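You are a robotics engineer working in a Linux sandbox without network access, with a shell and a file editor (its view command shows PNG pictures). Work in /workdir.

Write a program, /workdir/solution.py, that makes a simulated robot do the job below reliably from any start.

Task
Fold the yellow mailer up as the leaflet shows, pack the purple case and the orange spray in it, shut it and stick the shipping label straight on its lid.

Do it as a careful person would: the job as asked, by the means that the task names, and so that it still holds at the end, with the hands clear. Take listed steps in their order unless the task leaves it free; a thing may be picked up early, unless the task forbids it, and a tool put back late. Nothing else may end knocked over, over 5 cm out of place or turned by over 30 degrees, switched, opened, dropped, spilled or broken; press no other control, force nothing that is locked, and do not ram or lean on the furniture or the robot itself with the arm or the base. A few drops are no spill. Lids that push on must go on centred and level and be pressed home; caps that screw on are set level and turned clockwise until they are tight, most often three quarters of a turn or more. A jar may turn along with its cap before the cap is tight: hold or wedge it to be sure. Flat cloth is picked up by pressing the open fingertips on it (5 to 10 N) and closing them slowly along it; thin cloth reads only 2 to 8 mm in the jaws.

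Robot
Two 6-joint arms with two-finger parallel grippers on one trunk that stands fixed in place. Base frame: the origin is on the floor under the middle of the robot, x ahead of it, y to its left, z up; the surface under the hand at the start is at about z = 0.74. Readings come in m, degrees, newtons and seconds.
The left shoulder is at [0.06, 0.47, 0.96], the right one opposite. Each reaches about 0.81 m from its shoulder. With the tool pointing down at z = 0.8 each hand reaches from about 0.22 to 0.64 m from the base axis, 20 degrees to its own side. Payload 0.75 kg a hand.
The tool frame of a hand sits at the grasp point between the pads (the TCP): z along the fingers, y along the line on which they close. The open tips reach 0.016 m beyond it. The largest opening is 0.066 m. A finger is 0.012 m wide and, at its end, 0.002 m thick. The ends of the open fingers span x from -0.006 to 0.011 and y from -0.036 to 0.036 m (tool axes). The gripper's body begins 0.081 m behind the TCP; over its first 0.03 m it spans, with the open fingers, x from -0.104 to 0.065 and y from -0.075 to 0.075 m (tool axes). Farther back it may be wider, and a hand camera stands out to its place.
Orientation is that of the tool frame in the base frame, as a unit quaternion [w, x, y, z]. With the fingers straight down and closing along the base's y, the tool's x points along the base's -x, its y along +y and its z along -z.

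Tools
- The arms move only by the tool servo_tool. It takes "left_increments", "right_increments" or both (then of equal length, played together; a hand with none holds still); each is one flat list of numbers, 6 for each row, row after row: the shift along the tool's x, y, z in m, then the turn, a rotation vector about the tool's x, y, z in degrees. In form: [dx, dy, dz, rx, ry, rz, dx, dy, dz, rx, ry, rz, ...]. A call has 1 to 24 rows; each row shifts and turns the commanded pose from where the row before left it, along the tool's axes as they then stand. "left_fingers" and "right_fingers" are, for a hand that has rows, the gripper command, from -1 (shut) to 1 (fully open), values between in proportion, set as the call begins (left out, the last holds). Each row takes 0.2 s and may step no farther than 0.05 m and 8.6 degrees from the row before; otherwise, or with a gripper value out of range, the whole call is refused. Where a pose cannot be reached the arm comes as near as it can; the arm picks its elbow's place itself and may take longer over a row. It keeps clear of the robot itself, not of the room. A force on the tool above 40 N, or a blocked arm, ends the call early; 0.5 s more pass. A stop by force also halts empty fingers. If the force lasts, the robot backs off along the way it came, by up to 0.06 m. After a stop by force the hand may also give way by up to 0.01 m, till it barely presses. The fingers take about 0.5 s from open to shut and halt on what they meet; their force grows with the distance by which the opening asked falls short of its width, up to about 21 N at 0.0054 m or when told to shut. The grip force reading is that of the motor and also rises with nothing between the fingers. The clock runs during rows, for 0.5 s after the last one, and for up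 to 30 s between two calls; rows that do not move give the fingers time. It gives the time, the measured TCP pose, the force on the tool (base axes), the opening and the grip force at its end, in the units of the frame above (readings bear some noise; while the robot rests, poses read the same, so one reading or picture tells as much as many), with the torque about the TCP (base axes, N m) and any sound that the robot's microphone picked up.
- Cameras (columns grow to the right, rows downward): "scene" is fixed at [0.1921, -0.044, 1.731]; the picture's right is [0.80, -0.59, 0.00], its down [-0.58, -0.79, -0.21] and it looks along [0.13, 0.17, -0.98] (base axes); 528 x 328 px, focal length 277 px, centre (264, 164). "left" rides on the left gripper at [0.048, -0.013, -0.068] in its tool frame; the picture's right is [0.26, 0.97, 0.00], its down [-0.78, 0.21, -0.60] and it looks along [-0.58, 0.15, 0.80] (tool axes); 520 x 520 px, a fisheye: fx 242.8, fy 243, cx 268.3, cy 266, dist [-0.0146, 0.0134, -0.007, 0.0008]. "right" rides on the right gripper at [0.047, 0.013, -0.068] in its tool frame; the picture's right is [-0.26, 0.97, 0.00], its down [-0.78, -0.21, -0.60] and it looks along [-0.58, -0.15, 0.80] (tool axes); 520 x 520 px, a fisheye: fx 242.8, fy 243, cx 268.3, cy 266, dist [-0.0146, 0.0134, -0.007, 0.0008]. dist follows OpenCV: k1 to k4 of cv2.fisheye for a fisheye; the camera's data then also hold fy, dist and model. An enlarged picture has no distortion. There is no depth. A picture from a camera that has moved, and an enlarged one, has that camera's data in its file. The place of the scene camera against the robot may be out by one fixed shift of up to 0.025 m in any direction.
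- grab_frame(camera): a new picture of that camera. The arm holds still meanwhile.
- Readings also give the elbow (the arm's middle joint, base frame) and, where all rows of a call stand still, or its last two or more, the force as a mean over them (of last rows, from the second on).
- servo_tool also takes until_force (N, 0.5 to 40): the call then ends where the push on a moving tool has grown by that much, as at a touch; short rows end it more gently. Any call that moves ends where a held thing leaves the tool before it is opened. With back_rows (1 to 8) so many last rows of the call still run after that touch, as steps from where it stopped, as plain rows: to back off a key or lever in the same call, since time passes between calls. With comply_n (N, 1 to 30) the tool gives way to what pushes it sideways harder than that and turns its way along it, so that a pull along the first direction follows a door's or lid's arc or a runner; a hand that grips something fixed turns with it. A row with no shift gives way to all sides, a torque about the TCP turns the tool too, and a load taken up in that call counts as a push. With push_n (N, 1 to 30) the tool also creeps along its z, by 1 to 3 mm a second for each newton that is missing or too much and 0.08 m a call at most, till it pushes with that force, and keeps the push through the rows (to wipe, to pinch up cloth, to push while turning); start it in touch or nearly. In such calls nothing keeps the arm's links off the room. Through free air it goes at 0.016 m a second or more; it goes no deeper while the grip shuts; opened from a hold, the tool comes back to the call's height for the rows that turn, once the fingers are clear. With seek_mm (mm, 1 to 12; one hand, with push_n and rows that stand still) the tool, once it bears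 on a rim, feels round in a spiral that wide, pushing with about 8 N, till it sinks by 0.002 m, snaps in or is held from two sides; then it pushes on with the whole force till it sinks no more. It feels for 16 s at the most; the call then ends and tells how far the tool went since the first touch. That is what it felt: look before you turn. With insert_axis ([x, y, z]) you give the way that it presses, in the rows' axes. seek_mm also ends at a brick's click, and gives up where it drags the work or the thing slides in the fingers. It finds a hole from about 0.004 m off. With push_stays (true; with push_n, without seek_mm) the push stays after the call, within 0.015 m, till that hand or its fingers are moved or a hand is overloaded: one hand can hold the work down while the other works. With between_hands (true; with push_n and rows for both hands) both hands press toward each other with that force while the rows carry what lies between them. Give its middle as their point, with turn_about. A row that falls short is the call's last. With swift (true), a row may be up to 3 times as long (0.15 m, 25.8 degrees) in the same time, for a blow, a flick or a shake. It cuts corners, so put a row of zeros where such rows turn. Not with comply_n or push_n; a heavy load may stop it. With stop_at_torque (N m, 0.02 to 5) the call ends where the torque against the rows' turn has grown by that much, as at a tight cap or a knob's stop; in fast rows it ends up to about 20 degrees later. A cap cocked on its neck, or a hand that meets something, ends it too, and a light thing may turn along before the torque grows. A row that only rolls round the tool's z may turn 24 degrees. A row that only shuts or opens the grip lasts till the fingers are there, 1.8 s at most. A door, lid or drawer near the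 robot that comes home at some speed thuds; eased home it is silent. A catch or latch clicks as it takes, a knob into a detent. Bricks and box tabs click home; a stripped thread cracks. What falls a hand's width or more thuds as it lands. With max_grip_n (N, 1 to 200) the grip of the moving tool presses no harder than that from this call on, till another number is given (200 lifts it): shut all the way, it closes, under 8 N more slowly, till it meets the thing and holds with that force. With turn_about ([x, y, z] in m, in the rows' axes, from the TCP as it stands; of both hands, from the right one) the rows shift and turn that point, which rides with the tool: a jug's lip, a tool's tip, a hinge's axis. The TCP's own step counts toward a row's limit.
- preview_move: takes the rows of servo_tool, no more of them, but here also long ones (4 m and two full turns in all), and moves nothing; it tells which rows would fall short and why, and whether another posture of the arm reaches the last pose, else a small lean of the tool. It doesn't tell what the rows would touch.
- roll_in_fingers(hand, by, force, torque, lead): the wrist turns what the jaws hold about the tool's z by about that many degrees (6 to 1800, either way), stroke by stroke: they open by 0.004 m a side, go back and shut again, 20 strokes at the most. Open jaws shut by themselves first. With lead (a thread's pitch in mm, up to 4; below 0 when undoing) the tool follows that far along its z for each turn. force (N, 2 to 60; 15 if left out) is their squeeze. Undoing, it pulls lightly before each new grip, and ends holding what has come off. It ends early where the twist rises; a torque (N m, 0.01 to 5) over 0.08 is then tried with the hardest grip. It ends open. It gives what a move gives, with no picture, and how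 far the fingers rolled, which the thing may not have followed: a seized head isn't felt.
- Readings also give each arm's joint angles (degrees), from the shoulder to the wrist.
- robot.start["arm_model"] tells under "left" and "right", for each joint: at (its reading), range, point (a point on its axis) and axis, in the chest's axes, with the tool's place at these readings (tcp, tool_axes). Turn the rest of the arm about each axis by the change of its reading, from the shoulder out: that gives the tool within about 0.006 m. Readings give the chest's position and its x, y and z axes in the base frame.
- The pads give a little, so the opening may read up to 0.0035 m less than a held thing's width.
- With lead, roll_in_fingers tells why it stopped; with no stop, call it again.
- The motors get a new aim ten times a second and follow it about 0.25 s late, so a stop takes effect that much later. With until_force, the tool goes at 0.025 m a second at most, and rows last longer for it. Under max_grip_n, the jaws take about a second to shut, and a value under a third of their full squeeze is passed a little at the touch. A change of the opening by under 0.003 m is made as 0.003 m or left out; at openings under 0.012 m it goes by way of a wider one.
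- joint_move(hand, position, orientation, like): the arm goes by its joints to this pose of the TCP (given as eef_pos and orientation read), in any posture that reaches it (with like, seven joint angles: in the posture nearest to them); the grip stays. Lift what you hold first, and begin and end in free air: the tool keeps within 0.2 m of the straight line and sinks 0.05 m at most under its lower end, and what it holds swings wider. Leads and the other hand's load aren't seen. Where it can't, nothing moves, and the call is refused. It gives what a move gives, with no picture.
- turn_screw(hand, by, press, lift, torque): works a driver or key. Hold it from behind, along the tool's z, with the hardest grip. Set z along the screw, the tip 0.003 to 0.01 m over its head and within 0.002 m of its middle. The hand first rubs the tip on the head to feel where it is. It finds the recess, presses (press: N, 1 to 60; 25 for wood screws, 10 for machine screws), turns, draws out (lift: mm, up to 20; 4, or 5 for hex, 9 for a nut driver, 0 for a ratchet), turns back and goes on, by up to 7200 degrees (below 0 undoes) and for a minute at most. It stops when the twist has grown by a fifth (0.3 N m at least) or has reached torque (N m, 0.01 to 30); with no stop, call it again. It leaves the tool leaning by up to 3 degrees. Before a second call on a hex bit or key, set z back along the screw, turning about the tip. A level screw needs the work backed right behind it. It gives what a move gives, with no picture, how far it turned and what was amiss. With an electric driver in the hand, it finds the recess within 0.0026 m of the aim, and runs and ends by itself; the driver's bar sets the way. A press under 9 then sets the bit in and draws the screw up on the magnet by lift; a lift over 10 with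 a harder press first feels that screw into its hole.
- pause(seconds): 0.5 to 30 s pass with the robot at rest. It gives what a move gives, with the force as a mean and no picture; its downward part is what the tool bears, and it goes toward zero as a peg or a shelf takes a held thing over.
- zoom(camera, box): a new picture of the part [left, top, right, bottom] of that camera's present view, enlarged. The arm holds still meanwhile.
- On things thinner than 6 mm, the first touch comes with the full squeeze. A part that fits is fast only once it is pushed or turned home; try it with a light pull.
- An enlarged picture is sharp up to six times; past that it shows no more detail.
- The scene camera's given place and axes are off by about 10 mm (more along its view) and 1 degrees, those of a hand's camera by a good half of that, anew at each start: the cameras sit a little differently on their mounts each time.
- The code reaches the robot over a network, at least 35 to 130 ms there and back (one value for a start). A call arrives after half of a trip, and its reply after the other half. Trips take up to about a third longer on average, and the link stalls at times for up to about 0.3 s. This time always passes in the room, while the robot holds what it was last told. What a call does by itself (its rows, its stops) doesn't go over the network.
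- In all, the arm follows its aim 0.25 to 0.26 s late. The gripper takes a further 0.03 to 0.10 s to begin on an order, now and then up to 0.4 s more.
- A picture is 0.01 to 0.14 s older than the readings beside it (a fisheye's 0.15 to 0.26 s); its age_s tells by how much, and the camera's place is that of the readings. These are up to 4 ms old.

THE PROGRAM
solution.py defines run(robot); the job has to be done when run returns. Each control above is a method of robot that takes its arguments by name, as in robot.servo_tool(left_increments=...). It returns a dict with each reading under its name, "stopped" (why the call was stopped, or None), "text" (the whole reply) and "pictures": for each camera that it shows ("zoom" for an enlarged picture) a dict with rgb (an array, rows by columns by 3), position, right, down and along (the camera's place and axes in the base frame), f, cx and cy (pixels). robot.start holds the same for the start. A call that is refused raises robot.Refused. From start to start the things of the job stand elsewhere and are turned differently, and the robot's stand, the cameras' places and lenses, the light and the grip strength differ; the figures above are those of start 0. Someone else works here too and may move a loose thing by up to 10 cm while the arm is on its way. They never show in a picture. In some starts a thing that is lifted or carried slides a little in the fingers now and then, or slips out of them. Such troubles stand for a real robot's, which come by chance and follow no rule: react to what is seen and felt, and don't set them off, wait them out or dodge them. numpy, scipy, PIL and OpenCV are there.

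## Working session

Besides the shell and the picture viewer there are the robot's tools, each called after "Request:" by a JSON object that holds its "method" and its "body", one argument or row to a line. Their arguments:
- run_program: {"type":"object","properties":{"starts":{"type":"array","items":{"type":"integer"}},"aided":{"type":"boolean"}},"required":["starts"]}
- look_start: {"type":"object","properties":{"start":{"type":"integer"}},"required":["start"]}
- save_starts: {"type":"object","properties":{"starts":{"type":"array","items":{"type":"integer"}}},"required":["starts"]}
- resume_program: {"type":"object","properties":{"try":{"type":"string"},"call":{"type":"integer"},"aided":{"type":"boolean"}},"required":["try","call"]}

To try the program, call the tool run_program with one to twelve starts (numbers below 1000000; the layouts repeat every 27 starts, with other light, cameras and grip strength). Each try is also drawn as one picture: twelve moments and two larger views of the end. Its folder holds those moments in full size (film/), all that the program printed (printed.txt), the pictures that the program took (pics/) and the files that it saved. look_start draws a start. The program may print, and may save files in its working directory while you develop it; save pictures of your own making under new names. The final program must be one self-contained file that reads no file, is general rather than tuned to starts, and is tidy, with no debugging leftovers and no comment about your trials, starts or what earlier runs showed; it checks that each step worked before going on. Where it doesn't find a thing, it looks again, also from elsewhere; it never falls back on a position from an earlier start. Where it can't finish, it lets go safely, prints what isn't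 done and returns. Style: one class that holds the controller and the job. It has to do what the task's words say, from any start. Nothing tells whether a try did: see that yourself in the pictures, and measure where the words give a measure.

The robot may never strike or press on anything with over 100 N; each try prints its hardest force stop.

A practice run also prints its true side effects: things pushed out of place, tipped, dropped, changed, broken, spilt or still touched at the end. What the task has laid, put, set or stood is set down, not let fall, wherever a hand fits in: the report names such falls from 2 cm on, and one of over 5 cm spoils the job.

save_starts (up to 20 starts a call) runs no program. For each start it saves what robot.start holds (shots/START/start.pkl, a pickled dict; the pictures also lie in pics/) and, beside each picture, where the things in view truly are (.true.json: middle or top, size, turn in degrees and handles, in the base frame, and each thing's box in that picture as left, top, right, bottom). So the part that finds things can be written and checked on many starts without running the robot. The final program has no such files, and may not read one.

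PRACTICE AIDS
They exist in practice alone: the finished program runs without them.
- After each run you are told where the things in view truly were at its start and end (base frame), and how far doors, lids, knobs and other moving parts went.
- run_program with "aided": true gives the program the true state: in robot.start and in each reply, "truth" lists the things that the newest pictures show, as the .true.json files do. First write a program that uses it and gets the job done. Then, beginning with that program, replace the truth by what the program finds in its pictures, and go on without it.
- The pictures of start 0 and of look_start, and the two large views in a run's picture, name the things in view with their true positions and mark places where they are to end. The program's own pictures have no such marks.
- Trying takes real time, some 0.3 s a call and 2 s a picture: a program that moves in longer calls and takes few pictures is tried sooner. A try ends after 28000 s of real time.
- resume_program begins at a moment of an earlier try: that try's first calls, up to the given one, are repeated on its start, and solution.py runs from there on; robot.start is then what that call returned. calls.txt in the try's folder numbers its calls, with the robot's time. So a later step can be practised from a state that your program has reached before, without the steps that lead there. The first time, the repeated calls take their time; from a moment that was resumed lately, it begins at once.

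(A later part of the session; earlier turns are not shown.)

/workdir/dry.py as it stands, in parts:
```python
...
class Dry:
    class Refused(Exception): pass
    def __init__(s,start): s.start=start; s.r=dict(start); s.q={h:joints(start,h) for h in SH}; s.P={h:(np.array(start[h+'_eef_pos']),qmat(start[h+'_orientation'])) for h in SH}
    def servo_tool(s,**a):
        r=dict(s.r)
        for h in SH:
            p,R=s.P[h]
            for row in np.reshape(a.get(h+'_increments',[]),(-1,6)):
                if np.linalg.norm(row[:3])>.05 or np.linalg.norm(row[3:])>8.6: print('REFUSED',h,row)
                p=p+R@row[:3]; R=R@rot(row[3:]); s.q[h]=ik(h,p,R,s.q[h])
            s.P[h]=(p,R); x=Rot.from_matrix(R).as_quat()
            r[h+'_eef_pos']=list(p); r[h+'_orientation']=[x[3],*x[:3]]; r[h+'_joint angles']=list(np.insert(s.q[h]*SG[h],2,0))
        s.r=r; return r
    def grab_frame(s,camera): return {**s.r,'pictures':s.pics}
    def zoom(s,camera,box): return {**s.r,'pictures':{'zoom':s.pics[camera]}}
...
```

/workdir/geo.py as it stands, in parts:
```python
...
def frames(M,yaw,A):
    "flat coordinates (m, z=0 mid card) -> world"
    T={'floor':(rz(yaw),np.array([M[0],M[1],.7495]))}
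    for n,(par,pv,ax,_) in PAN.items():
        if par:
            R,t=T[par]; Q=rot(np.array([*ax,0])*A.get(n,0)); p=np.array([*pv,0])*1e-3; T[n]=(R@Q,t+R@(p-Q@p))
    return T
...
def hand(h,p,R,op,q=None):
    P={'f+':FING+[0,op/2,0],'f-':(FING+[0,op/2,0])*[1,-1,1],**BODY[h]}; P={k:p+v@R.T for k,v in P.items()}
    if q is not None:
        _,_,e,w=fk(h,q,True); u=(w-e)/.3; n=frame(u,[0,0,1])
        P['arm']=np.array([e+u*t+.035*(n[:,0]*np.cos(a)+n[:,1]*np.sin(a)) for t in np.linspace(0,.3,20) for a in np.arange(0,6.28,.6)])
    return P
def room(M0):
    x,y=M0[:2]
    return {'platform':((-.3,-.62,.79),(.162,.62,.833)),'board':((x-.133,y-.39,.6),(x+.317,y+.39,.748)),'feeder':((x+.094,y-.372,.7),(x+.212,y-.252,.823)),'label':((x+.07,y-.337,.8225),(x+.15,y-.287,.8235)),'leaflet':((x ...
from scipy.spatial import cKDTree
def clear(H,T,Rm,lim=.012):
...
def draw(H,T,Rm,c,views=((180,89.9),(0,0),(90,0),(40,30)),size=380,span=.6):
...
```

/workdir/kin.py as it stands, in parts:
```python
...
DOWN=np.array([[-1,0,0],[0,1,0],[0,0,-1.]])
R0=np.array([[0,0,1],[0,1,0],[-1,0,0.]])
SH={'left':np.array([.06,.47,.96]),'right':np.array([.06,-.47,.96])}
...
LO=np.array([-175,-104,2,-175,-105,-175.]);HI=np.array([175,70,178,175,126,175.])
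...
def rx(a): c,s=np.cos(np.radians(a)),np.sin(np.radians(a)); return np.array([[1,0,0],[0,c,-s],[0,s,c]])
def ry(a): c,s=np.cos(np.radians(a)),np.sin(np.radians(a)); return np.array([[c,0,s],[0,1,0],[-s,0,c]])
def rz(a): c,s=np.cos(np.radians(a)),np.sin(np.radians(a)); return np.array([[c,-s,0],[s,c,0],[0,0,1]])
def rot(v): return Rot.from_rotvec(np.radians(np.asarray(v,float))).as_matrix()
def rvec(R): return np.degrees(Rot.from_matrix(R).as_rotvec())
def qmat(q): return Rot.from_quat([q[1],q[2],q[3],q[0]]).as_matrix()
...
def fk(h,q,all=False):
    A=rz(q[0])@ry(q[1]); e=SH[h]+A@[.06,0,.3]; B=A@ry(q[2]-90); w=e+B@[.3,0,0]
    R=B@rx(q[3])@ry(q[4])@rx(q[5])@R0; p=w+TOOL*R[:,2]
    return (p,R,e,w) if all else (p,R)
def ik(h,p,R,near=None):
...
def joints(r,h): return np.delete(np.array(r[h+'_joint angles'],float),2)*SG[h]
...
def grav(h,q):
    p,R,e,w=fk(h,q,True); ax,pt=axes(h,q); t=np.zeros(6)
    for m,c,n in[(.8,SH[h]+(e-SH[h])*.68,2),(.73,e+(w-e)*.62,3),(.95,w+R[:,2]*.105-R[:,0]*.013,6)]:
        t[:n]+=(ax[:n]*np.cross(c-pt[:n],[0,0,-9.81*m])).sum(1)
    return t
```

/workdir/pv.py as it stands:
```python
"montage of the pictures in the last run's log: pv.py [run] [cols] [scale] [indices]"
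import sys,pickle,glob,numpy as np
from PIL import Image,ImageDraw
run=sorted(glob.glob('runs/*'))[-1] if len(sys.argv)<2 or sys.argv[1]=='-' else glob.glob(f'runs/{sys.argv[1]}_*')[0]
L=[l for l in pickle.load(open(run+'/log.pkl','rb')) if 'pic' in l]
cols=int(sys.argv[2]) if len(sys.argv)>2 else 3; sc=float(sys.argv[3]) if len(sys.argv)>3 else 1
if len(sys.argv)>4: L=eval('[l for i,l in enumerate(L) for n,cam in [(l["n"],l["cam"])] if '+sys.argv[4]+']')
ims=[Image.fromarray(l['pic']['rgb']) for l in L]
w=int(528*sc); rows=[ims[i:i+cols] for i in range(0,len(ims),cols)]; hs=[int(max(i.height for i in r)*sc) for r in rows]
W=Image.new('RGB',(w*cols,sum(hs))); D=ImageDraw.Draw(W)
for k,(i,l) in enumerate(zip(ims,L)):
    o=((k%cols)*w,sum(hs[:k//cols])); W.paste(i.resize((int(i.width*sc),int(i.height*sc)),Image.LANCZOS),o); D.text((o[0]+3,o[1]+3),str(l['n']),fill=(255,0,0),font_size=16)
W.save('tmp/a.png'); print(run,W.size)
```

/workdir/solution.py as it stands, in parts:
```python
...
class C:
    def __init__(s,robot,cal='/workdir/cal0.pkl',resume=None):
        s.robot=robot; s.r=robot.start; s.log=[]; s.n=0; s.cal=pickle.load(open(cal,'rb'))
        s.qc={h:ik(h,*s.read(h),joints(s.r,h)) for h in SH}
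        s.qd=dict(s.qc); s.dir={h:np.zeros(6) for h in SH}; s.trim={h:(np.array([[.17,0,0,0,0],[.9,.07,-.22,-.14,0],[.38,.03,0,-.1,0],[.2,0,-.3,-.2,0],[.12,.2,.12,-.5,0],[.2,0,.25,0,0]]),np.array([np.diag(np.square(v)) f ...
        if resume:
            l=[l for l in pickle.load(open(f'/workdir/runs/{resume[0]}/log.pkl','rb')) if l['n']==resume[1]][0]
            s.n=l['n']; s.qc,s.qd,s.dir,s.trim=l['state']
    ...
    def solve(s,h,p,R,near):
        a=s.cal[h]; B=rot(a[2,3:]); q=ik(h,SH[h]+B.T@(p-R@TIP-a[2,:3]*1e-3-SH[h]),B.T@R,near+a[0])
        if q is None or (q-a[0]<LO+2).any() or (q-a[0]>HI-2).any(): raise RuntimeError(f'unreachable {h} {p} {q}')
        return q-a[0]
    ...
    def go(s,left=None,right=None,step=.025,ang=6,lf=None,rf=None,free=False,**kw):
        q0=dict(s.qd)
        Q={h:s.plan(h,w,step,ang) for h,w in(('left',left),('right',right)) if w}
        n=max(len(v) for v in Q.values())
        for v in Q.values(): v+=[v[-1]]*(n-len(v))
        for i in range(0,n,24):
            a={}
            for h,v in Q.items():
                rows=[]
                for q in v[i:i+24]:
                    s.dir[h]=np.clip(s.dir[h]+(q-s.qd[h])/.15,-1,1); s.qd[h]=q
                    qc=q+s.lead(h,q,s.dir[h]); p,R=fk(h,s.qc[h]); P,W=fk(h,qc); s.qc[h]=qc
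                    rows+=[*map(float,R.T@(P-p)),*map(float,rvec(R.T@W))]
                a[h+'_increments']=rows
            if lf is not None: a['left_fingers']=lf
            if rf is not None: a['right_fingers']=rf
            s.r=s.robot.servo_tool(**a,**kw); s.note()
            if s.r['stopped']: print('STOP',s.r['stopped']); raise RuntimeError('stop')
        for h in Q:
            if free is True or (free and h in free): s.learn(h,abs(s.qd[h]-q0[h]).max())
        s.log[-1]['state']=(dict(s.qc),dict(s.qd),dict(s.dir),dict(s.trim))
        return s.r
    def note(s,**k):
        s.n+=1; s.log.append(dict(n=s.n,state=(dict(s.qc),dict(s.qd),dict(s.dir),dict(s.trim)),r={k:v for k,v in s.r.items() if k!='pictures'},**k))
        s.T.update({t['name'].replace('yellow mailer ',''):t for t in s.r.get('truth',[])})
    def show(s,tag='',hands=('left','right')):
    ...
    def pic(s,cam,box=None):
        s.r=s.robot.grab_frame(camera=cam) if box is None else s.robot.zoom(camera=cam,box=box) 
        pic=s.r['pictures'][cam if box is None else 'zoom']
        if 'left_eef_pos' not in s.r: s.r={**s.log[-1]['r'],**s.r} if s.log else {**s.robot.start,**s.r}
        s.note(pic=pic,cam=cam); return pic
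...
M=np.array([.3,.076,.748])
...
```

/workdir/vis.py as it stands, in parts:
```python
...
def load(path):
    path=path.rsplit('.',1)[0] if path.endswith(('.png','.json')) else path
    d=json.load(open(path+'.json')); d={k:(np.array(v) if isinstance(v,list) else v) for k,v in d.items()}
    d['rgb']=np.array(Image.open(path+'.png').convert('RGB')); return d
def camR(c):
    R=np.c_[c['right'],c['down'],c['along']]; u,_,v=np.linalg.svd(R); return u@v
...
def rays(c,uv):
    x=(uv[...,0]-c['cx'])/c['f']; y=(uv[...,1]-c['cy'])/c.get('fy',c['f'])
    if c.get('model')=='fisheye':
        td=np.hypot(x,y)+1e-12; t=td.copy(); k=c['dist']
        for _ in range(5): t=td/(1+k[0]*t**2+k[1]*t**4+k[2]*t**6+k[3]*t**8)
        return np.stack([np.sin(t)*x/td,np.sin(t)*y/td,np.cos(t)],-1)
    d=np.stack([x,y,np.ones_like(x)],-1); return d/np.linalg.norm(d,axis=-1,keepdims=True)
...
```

View /workdir/tmp/a.png

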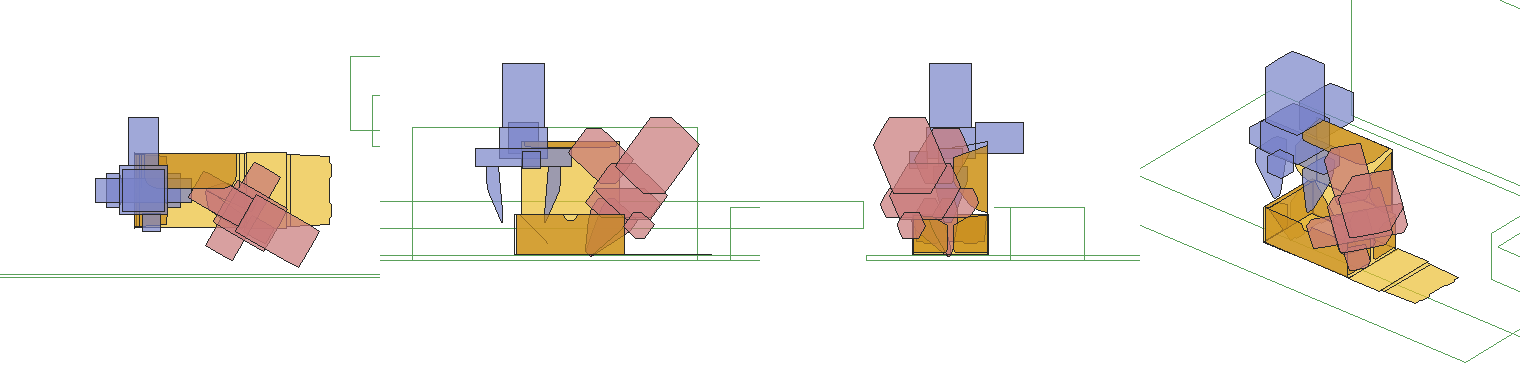

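```bash
cd /workdir; cat > lib3.py <<'EOF'
import json, pickle, os, sys
sys.path.insert(0,'/workdir'); import geo
np.set_printoptions(precision=4,suppress=True,linewidth=200)
TIP=np.array([0,0,.017])
def aim(az,pitch,roll=0): return rz(az)@ry(pitch)@rx(roll)@R0
def down(az,tx=0,ty=0):
    "mount toward az; fingers point down and by tx, ty degrees toward +x, +y"
    return rot([ty,-tx,0])@aim(az,90)
def sind(a): return np.sin(np.radians(a))
def cosd(a): return np.cos(np.radians(a))
class C:
    def __init__(s,robot,cal='/workdir/cal0.pkl',resume=None):
        s.robot=robot; s.r=robot.start; s.log=[]; s.n=0; s.cal=pickle.load(open(cal,'rb')); s.dry=hasattr(robot,'pics')
        s.qc={h:ik(h,*s.read(h),joints(s.r,h)) for h in SH}; s.op={h:.066 for h in SH}
        s.qd=dict(s.qc); s.dir={h:np.zeros(6) for h in SH}; s.trim={h:(np.array([[.17,0,0,0,0],[.9,.07,-.22,-.14,0],[.38,.03,0,-.1,0],[.2,0,-.3,-.2,0],[.12,.2,.12,-.5,0],[.2,0,.25,0,0]]),np.array([np.diag(np.square(v)) for v in [[.07,0,.07,0,.1],[.2,.03,.25,.04,.1],[.12,.03,.15,.08,.1],[.1,.1,.3,.3,.1],[.08,.1,.12,.2,.1],[.1,0,.3,0,.1]]])) for h in SH}
        s.M0=np.array([.3,.076]); s.M=s.M0.copy(); s.yaw=0; s.A={}; s.ims=[]; s.bM=s.M.copy(); s.byaw=0; s.things={}
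        if resume:
            l=[l for l in pickle.load(open(f'/workdir/runs/{resume[0]}/log.pkl','rb')) if l['n']==resume[1]][0]
            s.n=l['n']; s.qc,s.qd,s.dir,s.trim,s.op,s.M,s.yaw,s.A,s.bM,s.byaw,s.things=l['state']
    def state(s): return (dict(s.qc),dict(s.qd),dict(s.dir),dict(s.trim),dict(s.op),s.M,s.yaw,dict(s.A),s.bM,s.byaw,dict(s.things))
    def anchor(s): s.bM=s.M.copy(); s.byaw=s.yaw
    def at(s,P,R,y=0,*k,x=3.5):
        "box millimetres (z over the board) -> waypoint; y = offset of the touching point along the tool's y"
        Z=rz(s.byaw); R=Z@R; return (np.array([*s.bM,.748])+Z@np.array(P,float)*1e-3-R@[x*1e-3,y*1e-3,0],R,*k)
    def read(s,h): return np.array(s.r[h+'_eef_pos']),qmat(s.r[h+'_orientation'])
    def true(s,h,q):
        a=s.cal[h]; p,R=fk(h,q+a[0]); B=rot(a[2,3:]); R=B@R
        return SH[h]+B@(p-SH[h])+a[2,:3]*1e-3+R@TIP,R
    def solve(s,h,p,R,near):
        a=s.cal[h]; B=rot(a[2,3:]); q=ik(h,SH[h]+B.T@(p-R@TIP-a[2,:3]*1e-3-SH[h]),B.T@R,near+a[0])
        if q is None or (q-a[0]<LO+2).any() or (q-a[0]>HI-2).any(): raise RuntimeError(f'unreachable {h} {p} {q}')
        return q-a[0]
    def q(s,h): return ik(h,*s.read(h),joints(s.r,h))
    def now(s,h): return s.true(h,s.q(h))
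    def want(s,h): return s.true(h,s.qd[h])
    def feat(s,h,q,d):
        g=grav(h,q)-[0,6.5,3.6,0,0,0]; return np.c_[d,d*np.where([0,1,1,0,0,0],g,abs(g)),np.ones(6),g,np.ones(6)]
    def lead(s,h,q,d): return (s.feat(h,q,d)*s.trim[h][0]).sum(1)*(not s.dry)
    def learn(s,h,moved):
        W,P=s.trim[h]; W=W.copy(); P=P.copy(); q=s.q(h); F=s.feat(h,q,s.dir[h]); keep=np.exp(-moved/25)
        for j in range(6):
            A=np.diag([1,1,1,1,keep]); W[j]=A@W[j]; P[j]=A@P[j]@A; P[j][4,4]+=(1-keep**2)*.15**2+.03**2
            if abs(s.dir[h][j])<1: continue
            k=P[j]@F[j]/(F[j]@P[j]@F[j]+[.13,.15,.18,.4,.2,.4][j]**2); W[j]+=k*np.clip(s.qc[h][j]-q[j]-F[j]@W[j],-.8,.8); P[j]-=np.outer(k,F[j]@P[j])
        s.trim[h]=(W,P)
    def plan(s,h,way,step,ang):
        p,R=s.want(h); q=s.qd[h]; out=[]
        for el in way:
            if len(el)==3:
                near=q if el[2] is None else np.array([0,0,90,*el[2]]); g=s.solve(h,np.array(el[0],float),el[1],near); q0=q
                path=[fk(h,q0+(g-q0)*t) for t in np.linspace(0,1,21)]
                n=int(np.ceil(20*max(max(np.linalg.norm(a[0]-b[0])/step,np.linalg.norm(rvec(a[1].T@b[1]))/ang) for a,b in zip(path,path[1:]))))
                n=max(n,int(abs(g-q0).max()/10)+1)
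                out+=[q0+(g-q0)*i/n for i in range(1,n+1)]; q=g; p,R=s.true(h,q); continue
            P,Q=el
            P=p if P is None else np.array(P,float); Q=R if Q is None else Q
            w=rvec(R.T@Q); n=int(max(1,np.ceil(np.linalg.norm(P-p)/step-1e-6),np.ceil(np.linalg.norm(w)/ang-1e-6)))
            for i in range(1,n+1): q=s.solve(h,p+(P-p)*i/n,R@rot(w*i/n),q); out.append(q)
            p,R=P,Q
        return out
    def hands(s,q): return {h:geo.hand(h,*s.true(h,q[h]),s.op[h],q[h]) for h in SH}
    def check(s,Q,A):
        out={}; n=len(next(iter(Q.values()))); A0=dict(s.A)
        for i in range(n):
            a={**A0,**{k:A0.get(k,0)+(v-A0.get(k,0))*(i+1)/n for k,v in A.items()}}
            for k,v in geo.clear(s.hands({**s.qd,**{h:v[i] for h,v in Q.items()}}),geo.frames(s.M,s.yaw,a),geo.room(s.M0),.006).items(): out[k]=min(v,out.get(k,1))
        s.A.update(A); dq={h:np.abs(np.diff([s.qd[h]]+v,axis=0)).max() for h,v in Q.items()}
        print(s.n+1,'J',{h[0]:np.round(v[-1]).astype(int).tolist() for h,v in Q.items()},*[f'dq{h[0]}={v:.0f}' for h,v in dq.items() if v>11],'|',' '.join(f'{k[0]}.{k[1]}/{k[2]}={v*1e3:.0f}' for k,v in out.items()))
    def snap(s):
        if s.dry: s.ims.append(geo.draw(s.hands(s.qd),geo.frames(s.M,s.yaw,s.A),geo.room(s.M0),np.array([s.M[0]+.05,s.M[1],.85])))
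    def go(s,left=None,right=None,step=.025,ang=6,lf=None,rf=None,free=False,A={},**kw):
        q0=dict(s.qd)
        Q={h:s.plan(h,w,step,ang) for h,w in(('left',left),('right',right)) if w}
        n=max(len(v) for v in Q.values())
        for v in Q.values(): v+=[v[-1]]*(n-len(v))
        for h,f in(('left',lf),('right',rf)):
            if f is not None: s.op[h]=f*1e-3
        if s.dry: s.check(Q,A)
        for i in range(0,n,24):
            a={}
            for h,v in Q.items():
                rows=[]
                for q in v[i:i+24]:
                    s.dir[h]=np.clip(s.dir[h]+(q-s.qd[h])/.15,-1,1); s.qd[h]=q
                    qc=q+s.lead(h,q,s.dir[h]); p,R=fk(h,s.qc[h]); P,W=fk(h,qc); s.qc[h]=qc
                    rows+=[*map(float,R.T@(P-p)),*map(float,rvec(R.T@W))]
                a[h+'_increments']=rows
            if lf is not None: a['left_fingers']=lf/33-1
            if rf is not None: a['right_fingers']=rf/33-1
            s.r=s.robot.servo_tool(**a,**kw); s.note()
            if s.r['stopped']: s.show('STOP'); print('STOP',s.r['stopped']); raise RuntimeError('stop')
        for h in Q:
            if free is True or (free and h in free): s.learn(h,abs(s.qd[h]-q0[h]).max())
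        s.log[-1]['state']=s.state()
        return s.r
    def note(s,**k):
        s.n+=1
        if not s.dry:
            for t in s.r.get('truth',[]):
                n=t['name'].replace('yellow mailer ','')
                if n in geo.NAMES: s.A[geo.NAMES[n]]=t['now']
                elif n=='yellow mailer': s.M=np.array(t['centre'][:2]); s.yaw=(t['yaw']+180)%180-90; s.tilt=t['tilt']
                s.things[n]=t
        s.log.append(dict(n=s.n,state=s.state(),r={k:v for k,v in s.r.items() if k!='pictures'},**k))
    def show(s,tag='',hands='lr'):
        if s.dry: return
        o=f'{s.n} {tag}'
        for h in SH:
            if h[0] in hands:
                p,R=s.now(h); q,Q=s.want(h); o+=f' {h[0]} err{np.round((p-q)*1e3,1)} F{np.round(s.r[h+"_ft_force"]).astype(int)} op{s.r[h+"_opening"]*1e3:.1f}'
        print(o,'M',np.round((s.M-s.M0)*1e3).astype(int),s.yaw,getattr(s,'tilt',0),' '.join(f'{k}={v:.0f}' for k,v in s.A.items() if abs(v)>.5),*[l for l in s.r['text'].split('\n') if 'sound' in l or 'click' in l or 'hear' in l])
    def pic(s,cam,box=None):
        s.r=s.robot.grab_frame(camera=cam) if box is None else s.robot.zoom(camera=cam,box=box) 
        pic=s.r['pictures'][cam if box is None else 'zoom']
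        if 'left_eef_pos' not in s.r: s.r={**s.log[-1]['r'],**s.r} if s.log else {**s.robot.start,**s.r}
        s.note(pic=pic,cam=cam); return pic
    def save(s):
        pickle.dump(s.log,open('log.pkl','wb'))
        if s.ims: geo.cv2.imwrite('/workdir/tmp/a.png',np.vstack(s.ims)[...,::-1])
def run(robot):
    c=C(robot,resume=globals().get('RESUME'))
    try: main(c)
    except RuntimeError as e: print('ERR',e)
    finally: c.save()
BOX=[190,110,370,250]
EOF
cat > b.sh <<'EOF'
cd /workdir; cat kin.py lib3.py e.py > solution.py; python3 dry.py
EOF
cat > e.py <<'EOF'
def main(c):
    at=c.at; H=aim(80,45,0); W=down(180,8,-15)
    c.go(left=[at((255,85,80),W,-33,(0,60,130))],right=[((.3,-.15,.98),DOWN),at((-25,-60,60),H,0,(0,0,0))],rf=0,free=True); c.show()
    c.go(left=[at((255,82,10),W,-33)],right=[at((-25,-60,14),H)],step=.01,free=True); c.show()
    c.go(left=[at((255,82,0),W,-33)],right=[at((-25,-60,1),H)],step=.004); c.show(); c.snap()
    for y in(74,71,68): c.go(left=[at((255,y,0),W,-33)],step=.003); c.show('push','l')
    for a in(3,10,20,30,40,50):
        c.go(left=[at((59+196*cosd(a),68-a/10,196*sind(a)),W,-33)],step=.01,A=dict(B=a)); c.show('lift','l')
    c.snap()
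    c.go(left=[at((59+196*cosd(a),100,196*sind(a)),W,-33),at((59+196*cosd(a),100,196*sind(a)+30),W,-33)],step=.01,A=dict(B=28)); c.show('rel','l')
    c.go(left=[(None,None)]*20); c.show('wait','l')
EOF
sh b.sh
```

```text
1 J {'l': [-31, 44, 63, -13, 57, 153], 'r': [60, 28, 112, -76, -13, 64]} | 
3 J {'l': [-31, 51, 65, -14, 49, 154], 'r': [60, 35, 111, -55, -15, 42]} | 
4 J {'l': [-31, 52, 65, -14, 48, 155], 'r': [60, 38, 111, -50, -16, 37]} | l.f-/board=-1 r.f+/floor=-1 r.f-/floor=-1 r.f+/board=-3 r.f-/board=-3
5 J {'l': [-32, 53, 63, -14, 49, 154]} | l.f-/board=-1 r.f+/board=-3 r.f+/floor=-1 r.f-/board=-3 r.f-/floor=-1 l.f-/tuck=1
6 J {'l': [-32, 53, 63, -14, 49, 153]} | l.f-/board=-1 l.f-/tuck=-1 r.f+/board=-3 r.f+/floor=-1 r.f-/board=-3 r.f-/floor=-1
7 J {'l': [-32, 53, 62, -13, 49, 153]} | l.f-/board=-1 l.f-/tuck=-1 r.f+/board=-3 r.f+/floor=-1 r.f-/board=-3 r.f-/floor=-1
8 J {'l': [-32, 52, 62, -13, 50, 152]} | l.f-/board=4 l.f-/tuck=-1 r.f+/board=-3 r.f+/floor=-1 r.f-/board=-3 r.f-/floor=-1
9 J {'l': [-32, 50, 62, -13, 53, 152]} | l.f-/tuck=-1 r.f+/board=-3 r.f+/floor=-1 r.f-/board=-3 r.f-/floor=-1
10 J {'l': [-33, 45, 64, -12, 55, 150]} | l.f-/tuck=-1 r.f+/board=-3 r.f+/floor=-1 r.f-/board=-3 r.f-/floor=-1
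11 J {'l': [-34, 41, 67, -12, 57, 149]} | l.f-/tuck=-1 r.f+/board=-3 r.f+/floor=-1 r.f-/board=-3 r.f-/floor=-1
12 J {'l': [-35, 36, 70, -11, 58, 147]} | l.f-/tuck=-1 r.f+/board=-3 r.f+/floor=-1 r.f-/board=-3 r.f-/floor=-1
13 J {'l': [-37, 30, 74, -11, 59, 145]} | l.f-/tuck=-1 r.f+/board=-3 r.f+/floor=-1 r.f-/board=-3 r.f-/floor=-1 l.f+/tuck=6
14 J {'l': [-34, 25, 78, -12, 62, 149]} | l.f-/tuck=5 r.f+/board=-3 r.f+/floor=-1 r.f-/board=-3 r.f-/floor=-1
15 J {'l': [-34, 25, 78, -12, 62, 149]} | r.f+/board=-3 r.f+/floor=-1 r.f-/board=-3 r.f-/floor=-1
```

View /workdir/tmp/a.png

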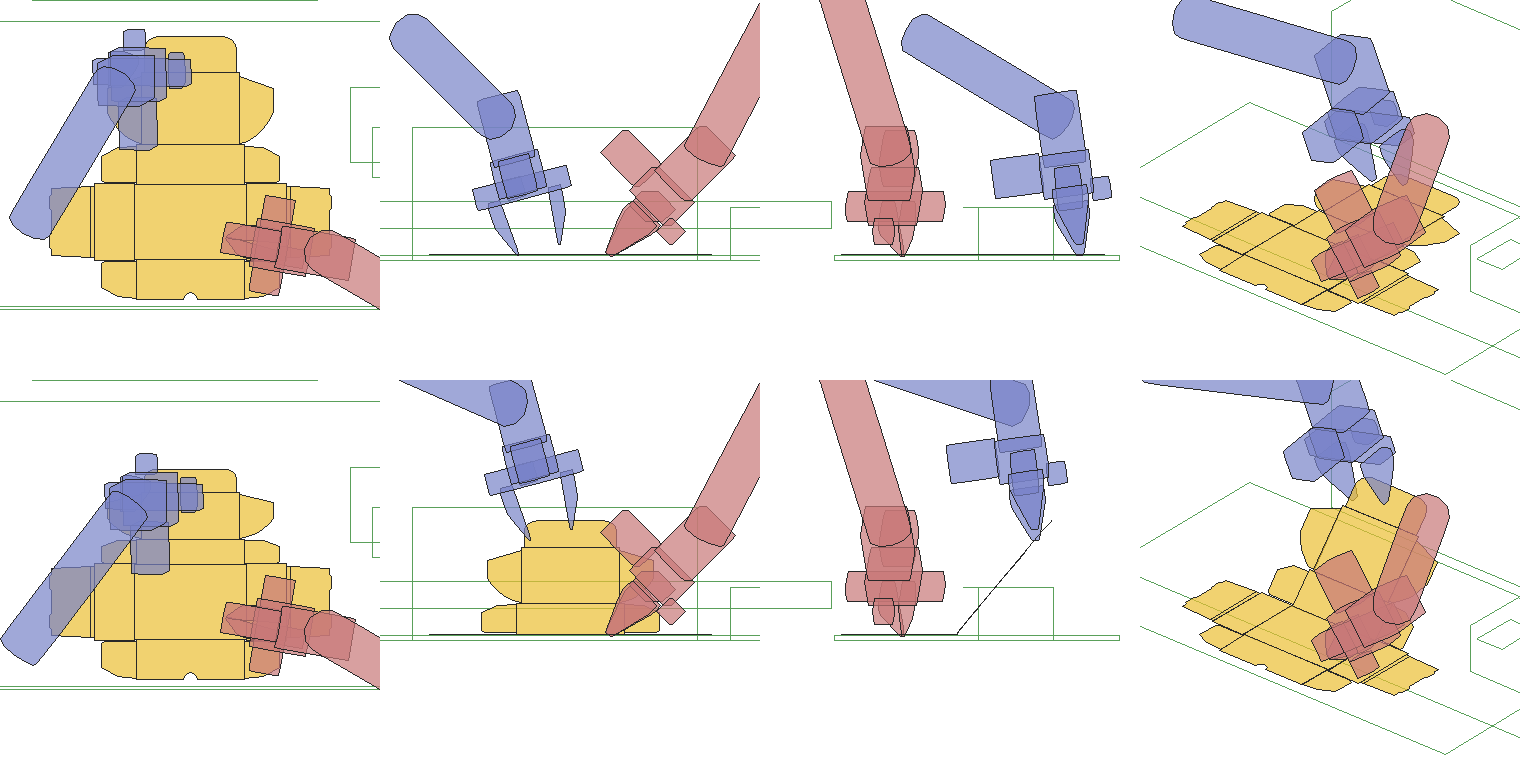

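Request:
{"method": "run_program", "body": {
  "starts": [0],
  "aided": true
}}

```text
start 0: the program ran to its end; ended at 31 s after 15 calls; force stops 0; side effects: none; picture: runs/013_start0/film.png
truly, at the start (base frame, m): yellow mailer middle [0.3, 0.076, 0.749], turned -90.0 degrees; purple case middle [0.306, 0.376, 0.759], turned -174.0 degrees; yellow mailer inside top [0.304, 0.076, 0.751], turned -90.0 degrees; orange spray middle [0.539, 0.348, 0.765], turned -96.0 degrees; shipping label middle [0.41, -0.236, 0.823], turned -90.0 degrees; yellow mailer right back ear middle [0.389, -0.035, 0.749], turned to 0.0 degrees (shut 90.0, open 0.0); yellow mailer right outer wall middle [0.3, -0.044, 0.749], turned to 0.0 degrees (shut 90.0, open 0.0); yellow mailer right wall top middle [0.3, -0.079, 0.749], turned to -0.0 degrees (shut 90.0, open 0.0); yellow mailer right inner wall middle [0.3, -0.113, 0.749], turned to -0.0 degrees (shut 90.0, open 0.0); yellow mailer back wall middle [0.391, 0.076, 0.749], turned to -0.0 degrees (shut 90.0, open 0.0); packing board middle [0.392, 0.076, 0.744], turned -90.0 degrees; yellow mailer right lid wing middle [0.48, -0.024, 0.749], turned to 0.0 degrees (shut 90.0, open 0.0); yellow mailer right front ear middle [0.211, -0.035, 0.749], turned to -0.0 degrees (shut 90.0, open 0.0); yellow mailer lid middle [0.479, 0.076, 0.749], turned to 0.0 degrees (shut 90.0, open 0.0); yellow mailer front wall middle [0.21, 0.076, 0.749], turned to 0.0 degrees (shut 90.0, open 0.0); label feeder middle [0.453, -0.236, 0.785], turned -90.0 degrees
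truly, at the end (base frame, m): yellow mailer middle [0.3, 0.076, 0.749], turned -90.0 degrees; purple case middle [0.306, 0.376, 0.759], turned -174.0 degrees; yellow mailer inside top [0.304, 0.076, 0.751], turned -90.0 degrees; orange spray middle [0.539, 0.348, 0.765], turned -96.0 degrees; shipping label middle [0.41, -0.236, 0.823], turned -90.0 degrees; yellow mailer right outer wall middle [0.3, -0.044, 0.749], turned to 0.0 degrees (shut 90.0, open 0.0); yellow mailer right front ear middle [0.21, -0.035, 0.749], turned to 0.0 degrees (shut 90.0, open 0.0); yellow mailer right wall top middle [0.3, -0.079, 0.749], turned to -0.0 degrees (shut 90.0, open 0.0); yellow mailer front wall middle [0.21, 0.076, 0.749], turned to 0.0 degrees (shut 90.0, open 0.0); yellow mailer right back ear middle [0.389, -0.036, 0.749], turned to 0.0 degrees (shut 90.0, open 0.0); yellow mailer right inner wall middle [0.299, -0.113, 0.749], turned to -0.0 degrees (shut 90.0, open 0.0); yellow mailer back wall middle [0.391, 0.076, 0.749], turned to -0.0 degrees (shut 90.0, open 0.0); packing board middle [0.392, 0.076, 0.744], turned -90.0 degrees; yellow mailer left lid wing middle [0.48, 0.176, 0.749], turned to 0.0 degrees (shut 90.0, open 0.0); yellow mailer left outer wall middle [0.3, 0.196, 0.749], turned to 0.0 degrees (shut 90.0, open 0.0); yellow mailer left front ear middle [0.211, 0.187, 0.749], turned to -0.0 degrees (shut 90.0, open 0.0)
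truly, parts that move: yellow mailer right back ear turns from 90 (shut) to 0 (open) degrees: 0 at the start, 0 to 0 on the way, 0 at the end; yellow mailer right outer wall turns from 90 (shut) to 0 (open) degrees: 0 at the start, 0 to 0 on the way, 0 at the end; yellow mailer right wall top turns from 90 (shut) to 0 (open) degrees: -0 at the start, -0 to -0 on the way, -0 at the end; yellow mailer right inner wall turns from 90 (shut) to 0 (open) degrees: -0 at the start, -0 to -0 on the way, -0 at the end; yellow mailer back wall turns from 90 (shut) to 0 (open) degrees: -0 at the start, -0 to -0 on the way, -0 at the end; yellow mailer right lid wing turns from 90 (shut) to 0 (open) degrees: 0 at the start, 0 to 0 on the way, 0 at the end; yellow mailer right front ear turns from 90 (shut) to 0 (open) degrees: -0 at the start, -0 to -0 on the way, 0 at the end; yellow mailer lid turns from 90 (shut) to 0 (open) degrees: 0 at the start, 0 to 0 on the way, 0 at the end
1 J {'l': [-31, 44, 63, -13, 57, 153], 'r': [60, 28, 112, -76, -13, 64]} | 
3 J {'l': [-31, 51, 65, -14, 49, 154], 'r': [60, 35, 111, -55, -15, 42]} | 
4 J {'l': [-31, 52, 65, -14, 48, 155], 'r': [60, 38, 111, -50, -16, 37]} | l.f-/board=-1 r.f+/floor=-1 r.f-/floor=-1 r.f+/board=-3 r.f-/board=-3
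5 J {'l': [-32, 53, 63, -14, 49, 154]} | l.f-/board=-1 r.f+/board=-3 r.f+/floor=-1 r.f-/board=-3 r.f-/floor=-1 l.f-/tuck=1
6 J {'l': [-32, 53, 63, -14, 49, 153]} | l.f-/board=-1 l.f-/tuck=-1 r.f+/board=-3 r.f+/floor=-1 r.f-/board=-3 r.f-/floor=-1
7 J {'l': [-32, 53, 62, -13, 49, 153]} | l.f-/board=-1 l.f-/tuck=-1 r.f+/board=-3 r.f+/floor=-1 r.f-/board=-3 r.f-/floor=-1
8 J {'l': [-32, 52, 62, -13, 50, 152]} | l.f-/board=4 l.f-/tuck=-1 r.f+/board=-3 r.f+/floor=-1 r.f-/board=-3 r.f-/floor=-1
9 J {'l': [-32, 50, 62, -13, 53, 152]} | l.f-/tuck=-1 r.f+/board=-3 r.f+/floor=-1 r.f-/board=-3 r.f-/floor=-1
10 J {'l': [-33, 45, 64, -12, 55, 150]} | l.f-/tuck=-1 r.f+/board=-3 r.f+/floor=-1 r.f-/board=-3 r.f-/floor=-1
11 J {'l': [-34, 41, 67, -12, 57, 149]} | l.f-/tuck=-1 r.f+/board=-3 r.f+/floor=-1 r.f-/board=-3 r.f-/floor=-1
12 J {'l': [-35, 36, 70, -11, 58, 147]} | l.f-/tuck=-1 r.f+/board=-3 r.f+/floor=-1 r.f-/board=-3 r.f-/floor=-1
13 J {'l': [-37, 30, 74, -11, 59, 145]} | l.f-/tuck=-1 r.f+/board=-3 r.f+/floor=-1 r.f-/board=-3 r.f-/floor=-1 l.f+/tuck=6
14 J {'l': [-34, 25, 78, -12, 62, 149]} | l.f-/tuck=5 r.f+/board=-3 r.f+/floor=-1 r.f-/board=-3 r.f-/floor=-1
15 J {'l': [-34, 25, 78, -12, 62, 149]} | r.f+/board=-3 r.f+/floor=-1 r.f-/board=-3 r.f-/floor=-1
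```

```bash
cd /workdir; sed -i "s/hasattr(robot,'pics')/type(robot).__name__=='Dry'/" lib3.py; cat kin.py lib3.py e.py > solution.py
```

```text
(no output)
```

Request:
{"method": "run_program", "body": {
  "starts": [0],
  "aided": true
}}

```text
start 0: the program ran to its end; ended at 29 s after 15 calls; force stops 0; side effects: order box is still touched; picture: runs/014_start0/film.png
truly, at the start (base frame, m): yellow mailer middle [0.3, 0.076, 0.749], turned -90.0 degrees; purple case middle [0.306, 0.376, 0.759], turned -174.0 degrees; yellow mailer inside top [0.304, 0.076, 0.751], turned -90.0 degrees; orange spray middle [0.539, 0.348, 0.765], turned -96.0 degrees; shipping label middle [0.41, -0.236, 0.823], turned -90.0 degrees; yellow mailer right back ear middle [0.389, -0.035, 0.749], turned to 0.0 degrees (shut 90.0, open 0.0); yellow mailer right outer wall middle [0.3, -0.044, 0.749], turned to 0.0 degrees (shut 90.0, open 0.0); yellow mailer right wall top middle [0.3, -0.079, 0.749], turned to -0.0 degrees (shut 90.0, open 0.0); yellow mailer right inner wall middle [0.3, -0.113, 0.749], turned to -0.0 degrees (shut 90.0, open 0.0); yellow mailer back wall middle [0.391, 0.076, 0.749], turned to -0.0 degrees (shut 90.0, open 0.0); packing board middle [0.392, 0.076, 0.744], turned -90.0 degrees; yellow mailer right lid wing middle [0.48, -0.024, 0.749], turned to 0.0 degrees (shut 90.0, open 0.0); yellow mailer right front ear middle [0.211, -0.035, 0.749], turned to -0.0 degrees (shut 90.0, open 0.0); yellow mailer lid middle [0.479, 0.076, 0.749], turned to 0.0 degrees (shut 90.0, open 0.0); yellow mailer front wall middle [0.21, 0.076, 0.749], turned to 0.0 degrees (shut 90.0, open 0.0); label feeder middle [0.453, -0.236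, 0.785], turned -90.0 degrees
truly, at the end (base frame, m): yellow mailer middle [0.301, 0.076, 0.749], turned -91.0 degrees; purple case middle [0.306, 0.376, 0.759], turned -174.0 degrees; yellow mailer inside top [0.305, 0.076, 0.751], turned -91.0 degrees; orange spray middle [0.539, 0.348, 0.765], turned -96.0 degrees; shipping label middle [0.41, -0.236, 0.823], turned -90.0 degrees; yellow mailer right outer wall middle [0.3, -0.044, 0.749], turned to 0.0 degrees (shut 90.0, open 0.0); yellow mailer right front ear middle [0.21, -0.035, 0.749], turned to 0.0 degrees (shut 90.0, open 0.0); yellow mailer front wall middle [0.21, 0.076, 0.749], turned to 0.0 degrees (shut 90.0, open 0.0); yellow mailer right wall top middle [0.299, -0.079, 0.749], turned to -0.0 degrees (shut 90.0, open 0.0); yellow mailer right back ear middle [0.389, -0.036, 0.749], turned to 0.0 degrees (shut 90.0, open 0.0); yellow mailer right inner wall middle [0.299, -0.114, 0.749], turned to -0.0 degrees (shut 90.0, open 0.0); yellow mailer back wall middle [0.391, 0.075, 0.749], turned to -0.0 degrees (shut 90.0, open 0.0); packing board middle [0.392, 0.076, 0.744], turned -90.0 degrees; yellow mailer left front ear middle [0.213, 0.188, 0.749], turned to 0.0 degrees (shut 90.0, open 0.0); yellow mailer left outer wall middle [0.302, 0.196, 0.749], turned to -0.0 degrees (shut 90.0, open 0.0); yellow mailer left lid wing middle [0.482, 0.174, 0.749], turned to 0.0 degrees (shut 90.0, open 0.0)
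truly, parts that move: yellow mailer right back ear turns from 90 (shut) to 0 (open) degrees: 0 at the start, 0 to 0 on the way, 0 at the end; yellow mailer right outer wall turns from 90 (shut) to 0 (open) degrees: 0 at the start, 0 to 0 on the way, 0 at the end; yellow mailer right wall top turns from 90 (shut) to 0 (open) degrees: -0 at the start, -0 to -0 on the way, -0 at the end; yellow mailer right inner wall turns from 90 (shut) to 0 (open) degrees: -0 at the start, -0 to -0 on the way, -0 at the end; yellow mailer back wall turns from 90 (shut) to 0 (open) degrees: -0 at the start, -0 to -0 on the way, -0 at the end; yellow mailer right lid wing turns from 90 (shut) to 0 (open) degrees: 0 at the start, 0 to 0 on the way, 0 at the end; yellow mailer right front ear turns from 90 (shut) to 0 (open) degrees: -0 at the start, -0 to -0 on the way, 0 at the end; yellow mailer lid turns from 90 (shut) to 0 (open) degrees: 0 at the start, 0 to 0 on the way, 0 at the end
2  l err[-0.1 -0.4 -1.8] F[-13   9   2] op66.0 r err[-1.3 -1.8  0.9] F[-2 -2  3] op0.0 M [0 0] 0.0 0 
3  l err[-1.4  2.2  0. ] F[-4  3  3] op66.0 r err[ 0.2  1.9 -0.1] F[-2 -6  6] op0.0 M [0 0] 0.0 0 
4  l err[-1.  -0.4  2.5] F[-2  2  6] op66.0 r err[-0.1  1.4  4.3] F[ -5 -10  10] op0.0 M [0 0] 0.0 0 
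5 push l err[1.  2.8 2.4] F[-15  10   3] op66.0 M [0 0] 0.0 0 
6 push l err[1.8 2.4 2.6] F[-16  10   5] op66.0 M [0 0] 0.0 0 
7 push l err[2.7 2.  2.4] F[-15  12   4] op66.0 M [1 0] 0.0 0 
8 lift l err[-0.8  0.3 -2.9] F[10 -5 -6] op66.0 M [1 0] -1.0 0 
9 lift l err[ 0.1  0.5 -3.1] F[14 -8 -6] op66.0 M [1 0] -1.0 0 
10 lift l err[ 0.2 -0.5 -1.6] F[15 -8 -4] op66.0 M [1 0] -1.0 0 
11 lift l err[ 0.9 -0.5 -1.8] F[ 15 -10  -3] op66.0 M [1 0] -1.0 0 
12 lift l err[ 1.  -1.1 -1.7] F[ 14 -10  -1] op66.0 M [1 0] -1.0 0 
13 lift l err[ 0.1 -1.5  0. ] F[10 -7 -3] op66.0 M [1 0] -1.0 0 
14 rel l err[-0.8  0.9 -3. ] F[-1  0 -7] op66.0 M [1 0] -1.0 0 
15 wait l err[0.6 0.7 0.3] F[ 3 -2 -5] op66.0 M [1 0] -1.0 0
```

```bash
cd /workdir; python3 - <<'EOF'
from vis import *
c=load('runs/003_start0/pics/001_zoom.png'); R=camR(c); p=c['position']
def ray(u,v): return R@rays(c,np.array([u/1.5,v/1.5]))
def on(u,v,z): d=ray(u,v); return p+d*(z-p[2])/d[2]
print('board corner',on(70,141,.748),' tuck edge',on(250,385,.751), 'board edge',on(340,478,.748))
a,b=on(172,231,.74),on(385,483,.74); print(a,b)
for (u,v),q in(((327,25),a),((615,345),b)):
    d=ray(u,v); print([on(u,v,z).round(3) for z in(.8,.85,.9,.95)])
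EOF
python3 pv.py 007 4 .75 "i<8"
```

```text
board corner [0.59512929 0.4674391  0.748     ]  tuck edge [0.57181812 0.07411145 0.751     ] board edge [ 0.58552292 -0.07751956  0.748     ]
[0.62610046 0.29254732 0.74      ] [ 0.62768934 -0.11417777  0.74      ]
[array([0.932, 0.379, 0.8  ]), array([0.892, 0.356, 0.85 ]), array([0.852, 0.333, 0.9  ]), array([0.813, 0.31 , 0.95 ])]
[array([ 0.922, -0.145,  0.8  ]), array([ 0.883, -0.14 ,  0.85 ]), array([ 0.844, -0.134,  0.9  ]), array([ 0.805, -0.129,  0.95 ])]Traceback (most recent call last):
  File "/workdir/pv.py", line 7, in <module>
    if len(sys.argv)>4: L=eval('[l for i,l in enumerate(L) for n,cam in [(l["n"],l["cam"])] if '+sys.argv[4]+']')
                          ~~~~^^^^^^^^^^^^^^^^^^^^^^^^^^^^^^^^^^^^^^^^^^^^^^^^^^^^^^^^^^^^^^^^^^^^^^^^^^^^^^^^^^^
  File "<string>", line 1, in <module>
KeyError: 'cam'
```

View /workdir/tmp/a.png

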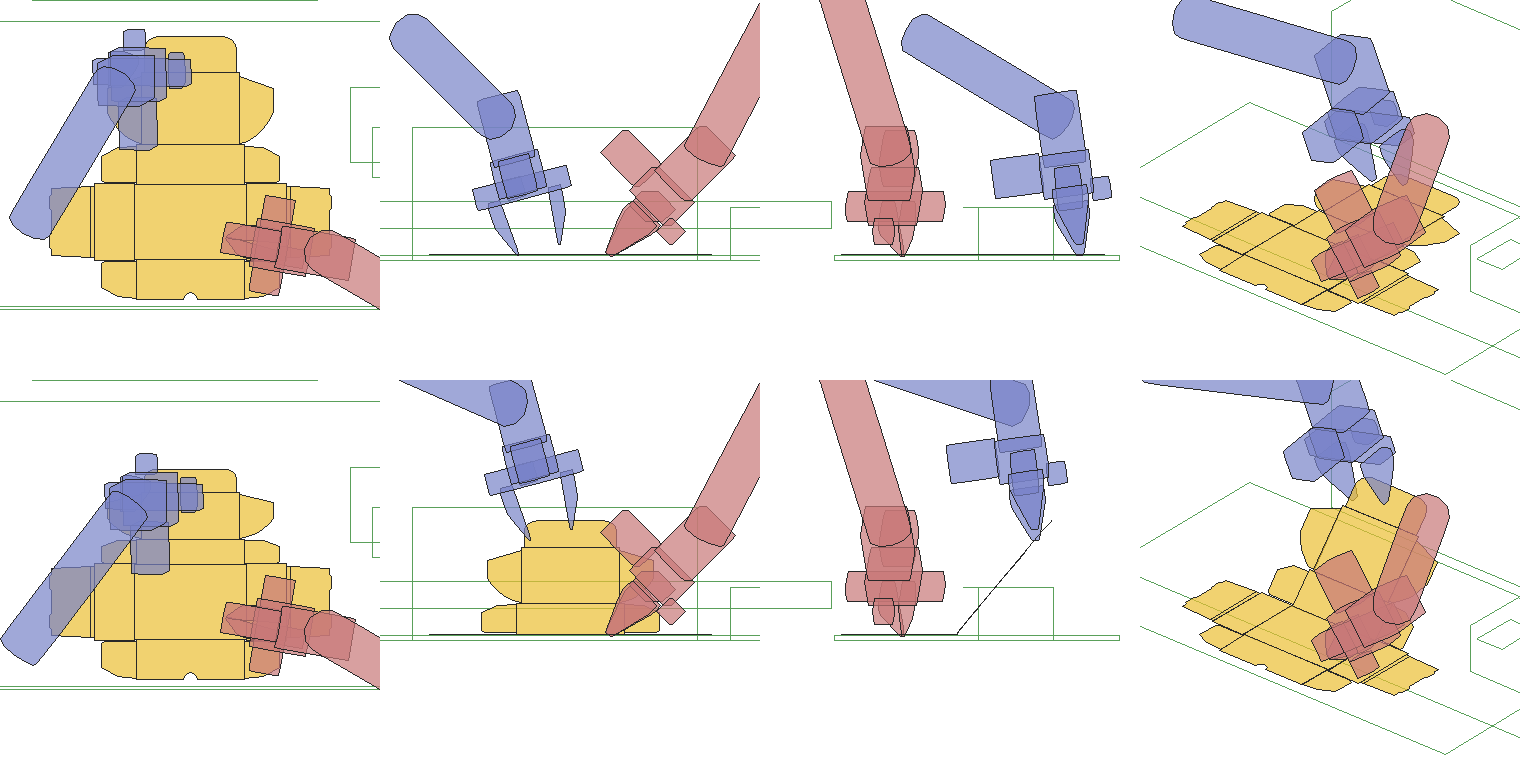

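```bash
cd /workdir; python3 - <<'EOF'
s=open('geo.py').read()
s=s.replace("'leaflet':((x+.35,y-.2,.7),(x+.5,y+.25,.95))","'table':((.1,-.6,.6),(1,.7,.74)),**{f'leaflet{i}':((x+.35+i*.015,y-.2,.7),(x+.6,y+.22,.745+i*.013)) for i in range(0,8)}")
open('geo.py','w').write(s)
s=open('lib3.py').read()
s=s.replace("""for k,v in out.items()))
    def snap""","""for k,v in out.items() if k not in s.seen or v<s.seen[k]-.002)); s.seen=out
    def snap""").replace("s.ims=[];","s.ims=[]; s.seen={};").replace("out[k]=min(v,out.get(k,1))","k=(k[0],k[1].rstrip('+-'),k[2]); out[k]=min(v,out.get(k,1))")
open('lib3.py','w').write(s)
EOF
cat > e.py <<'EOF'
def main(c):
    at=c.at; H=aim(80,50,0); W=aim(-75,40,90)
    c.go(left=[at((330,100,100),W,-33,(-60,40,90))],right=[((.3,-.15,.98),DOWN),at((-25,-40,60),H,0,(0,0,0))],rf=0,free=True); c.show()
    c.go(right=[at((-25,-40,14),H)],step=.01,free=True); c.show('','r')
    c.go(right=[at((-25,-40,3),H)],step=.004); c.show('','r')
    c.go(right=[at((-25+22,-40,3),H)],step=.005); c.show('drag','r')
    c.go(right=[at((-25+45,-40,3),H)],step=.005); c.show('drag','r')
    if c.dry: c.M=c.M+[.044,0]
    c.go(right=[at((-25+44,-40,20),H),at((-25+30,-55,14),H)],step=.01); c.anchor()
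    c.go(left=[at((285,90,8),W,-33)],right=[at((-35,-55,14),H)],step=.015,free=True); c.show()
    c.go(left=[at((285,85,-4),W,-33)],right=[at((-35,-55,-1),H)],step=.004); c.show(); c.snap()
    c.go(left=[at((285,61,-4),W,-33)],step=.005); c.show('in','l')
    def arc(a,r=226,y=61,p=40,az=-75,h=-33): 
        R=ry(-a)@aim(az,p,90); return at((59+r*cosd(a),y,r*sind(a)),R,h)
    c.go(left=[at((285,60,8),W,-33)],step=.005,A=dict(B=2)); c.show('lift','l')
    c.go(left=[arc(12,y=59,p=30,az=-80)],step=.01,A=dict(B=12)); c.show('lift','l')
    c.go(left=[arc(25,r=215,y=55,p=5,az=-90)],step=.01,A=dict(B=25)); c.show('lift','l'); c.snap()
    for a in(45,65,85,107):
        c.go(left=[arc(a-10,r=205,y=52,p=0,az=-90),arc(a,r=205,y=52,p=0,az=-90)],step=.015,A=dict(B=a)); c.show('lift','l')
    c.snap()
    c.go(left=[arc(a,r=205,y=52,p=0,az=-90,h=0),arc(a-17,r=205,y=52,p=0,az=-90,h=0)],step=.015,A=dict(B=90)); c.show('back','l')
    c.go(left=[(None,None)]*20); c.show('wait','l')
    c.pic('scene',BOX); c.show()
EOF
sh b.sh
```

```text
ERR unreachable left [0.6321 0.1546 0.8733] [-16.0144  47.7581  60.6236 -54.2859  54.022  175.9564]
```

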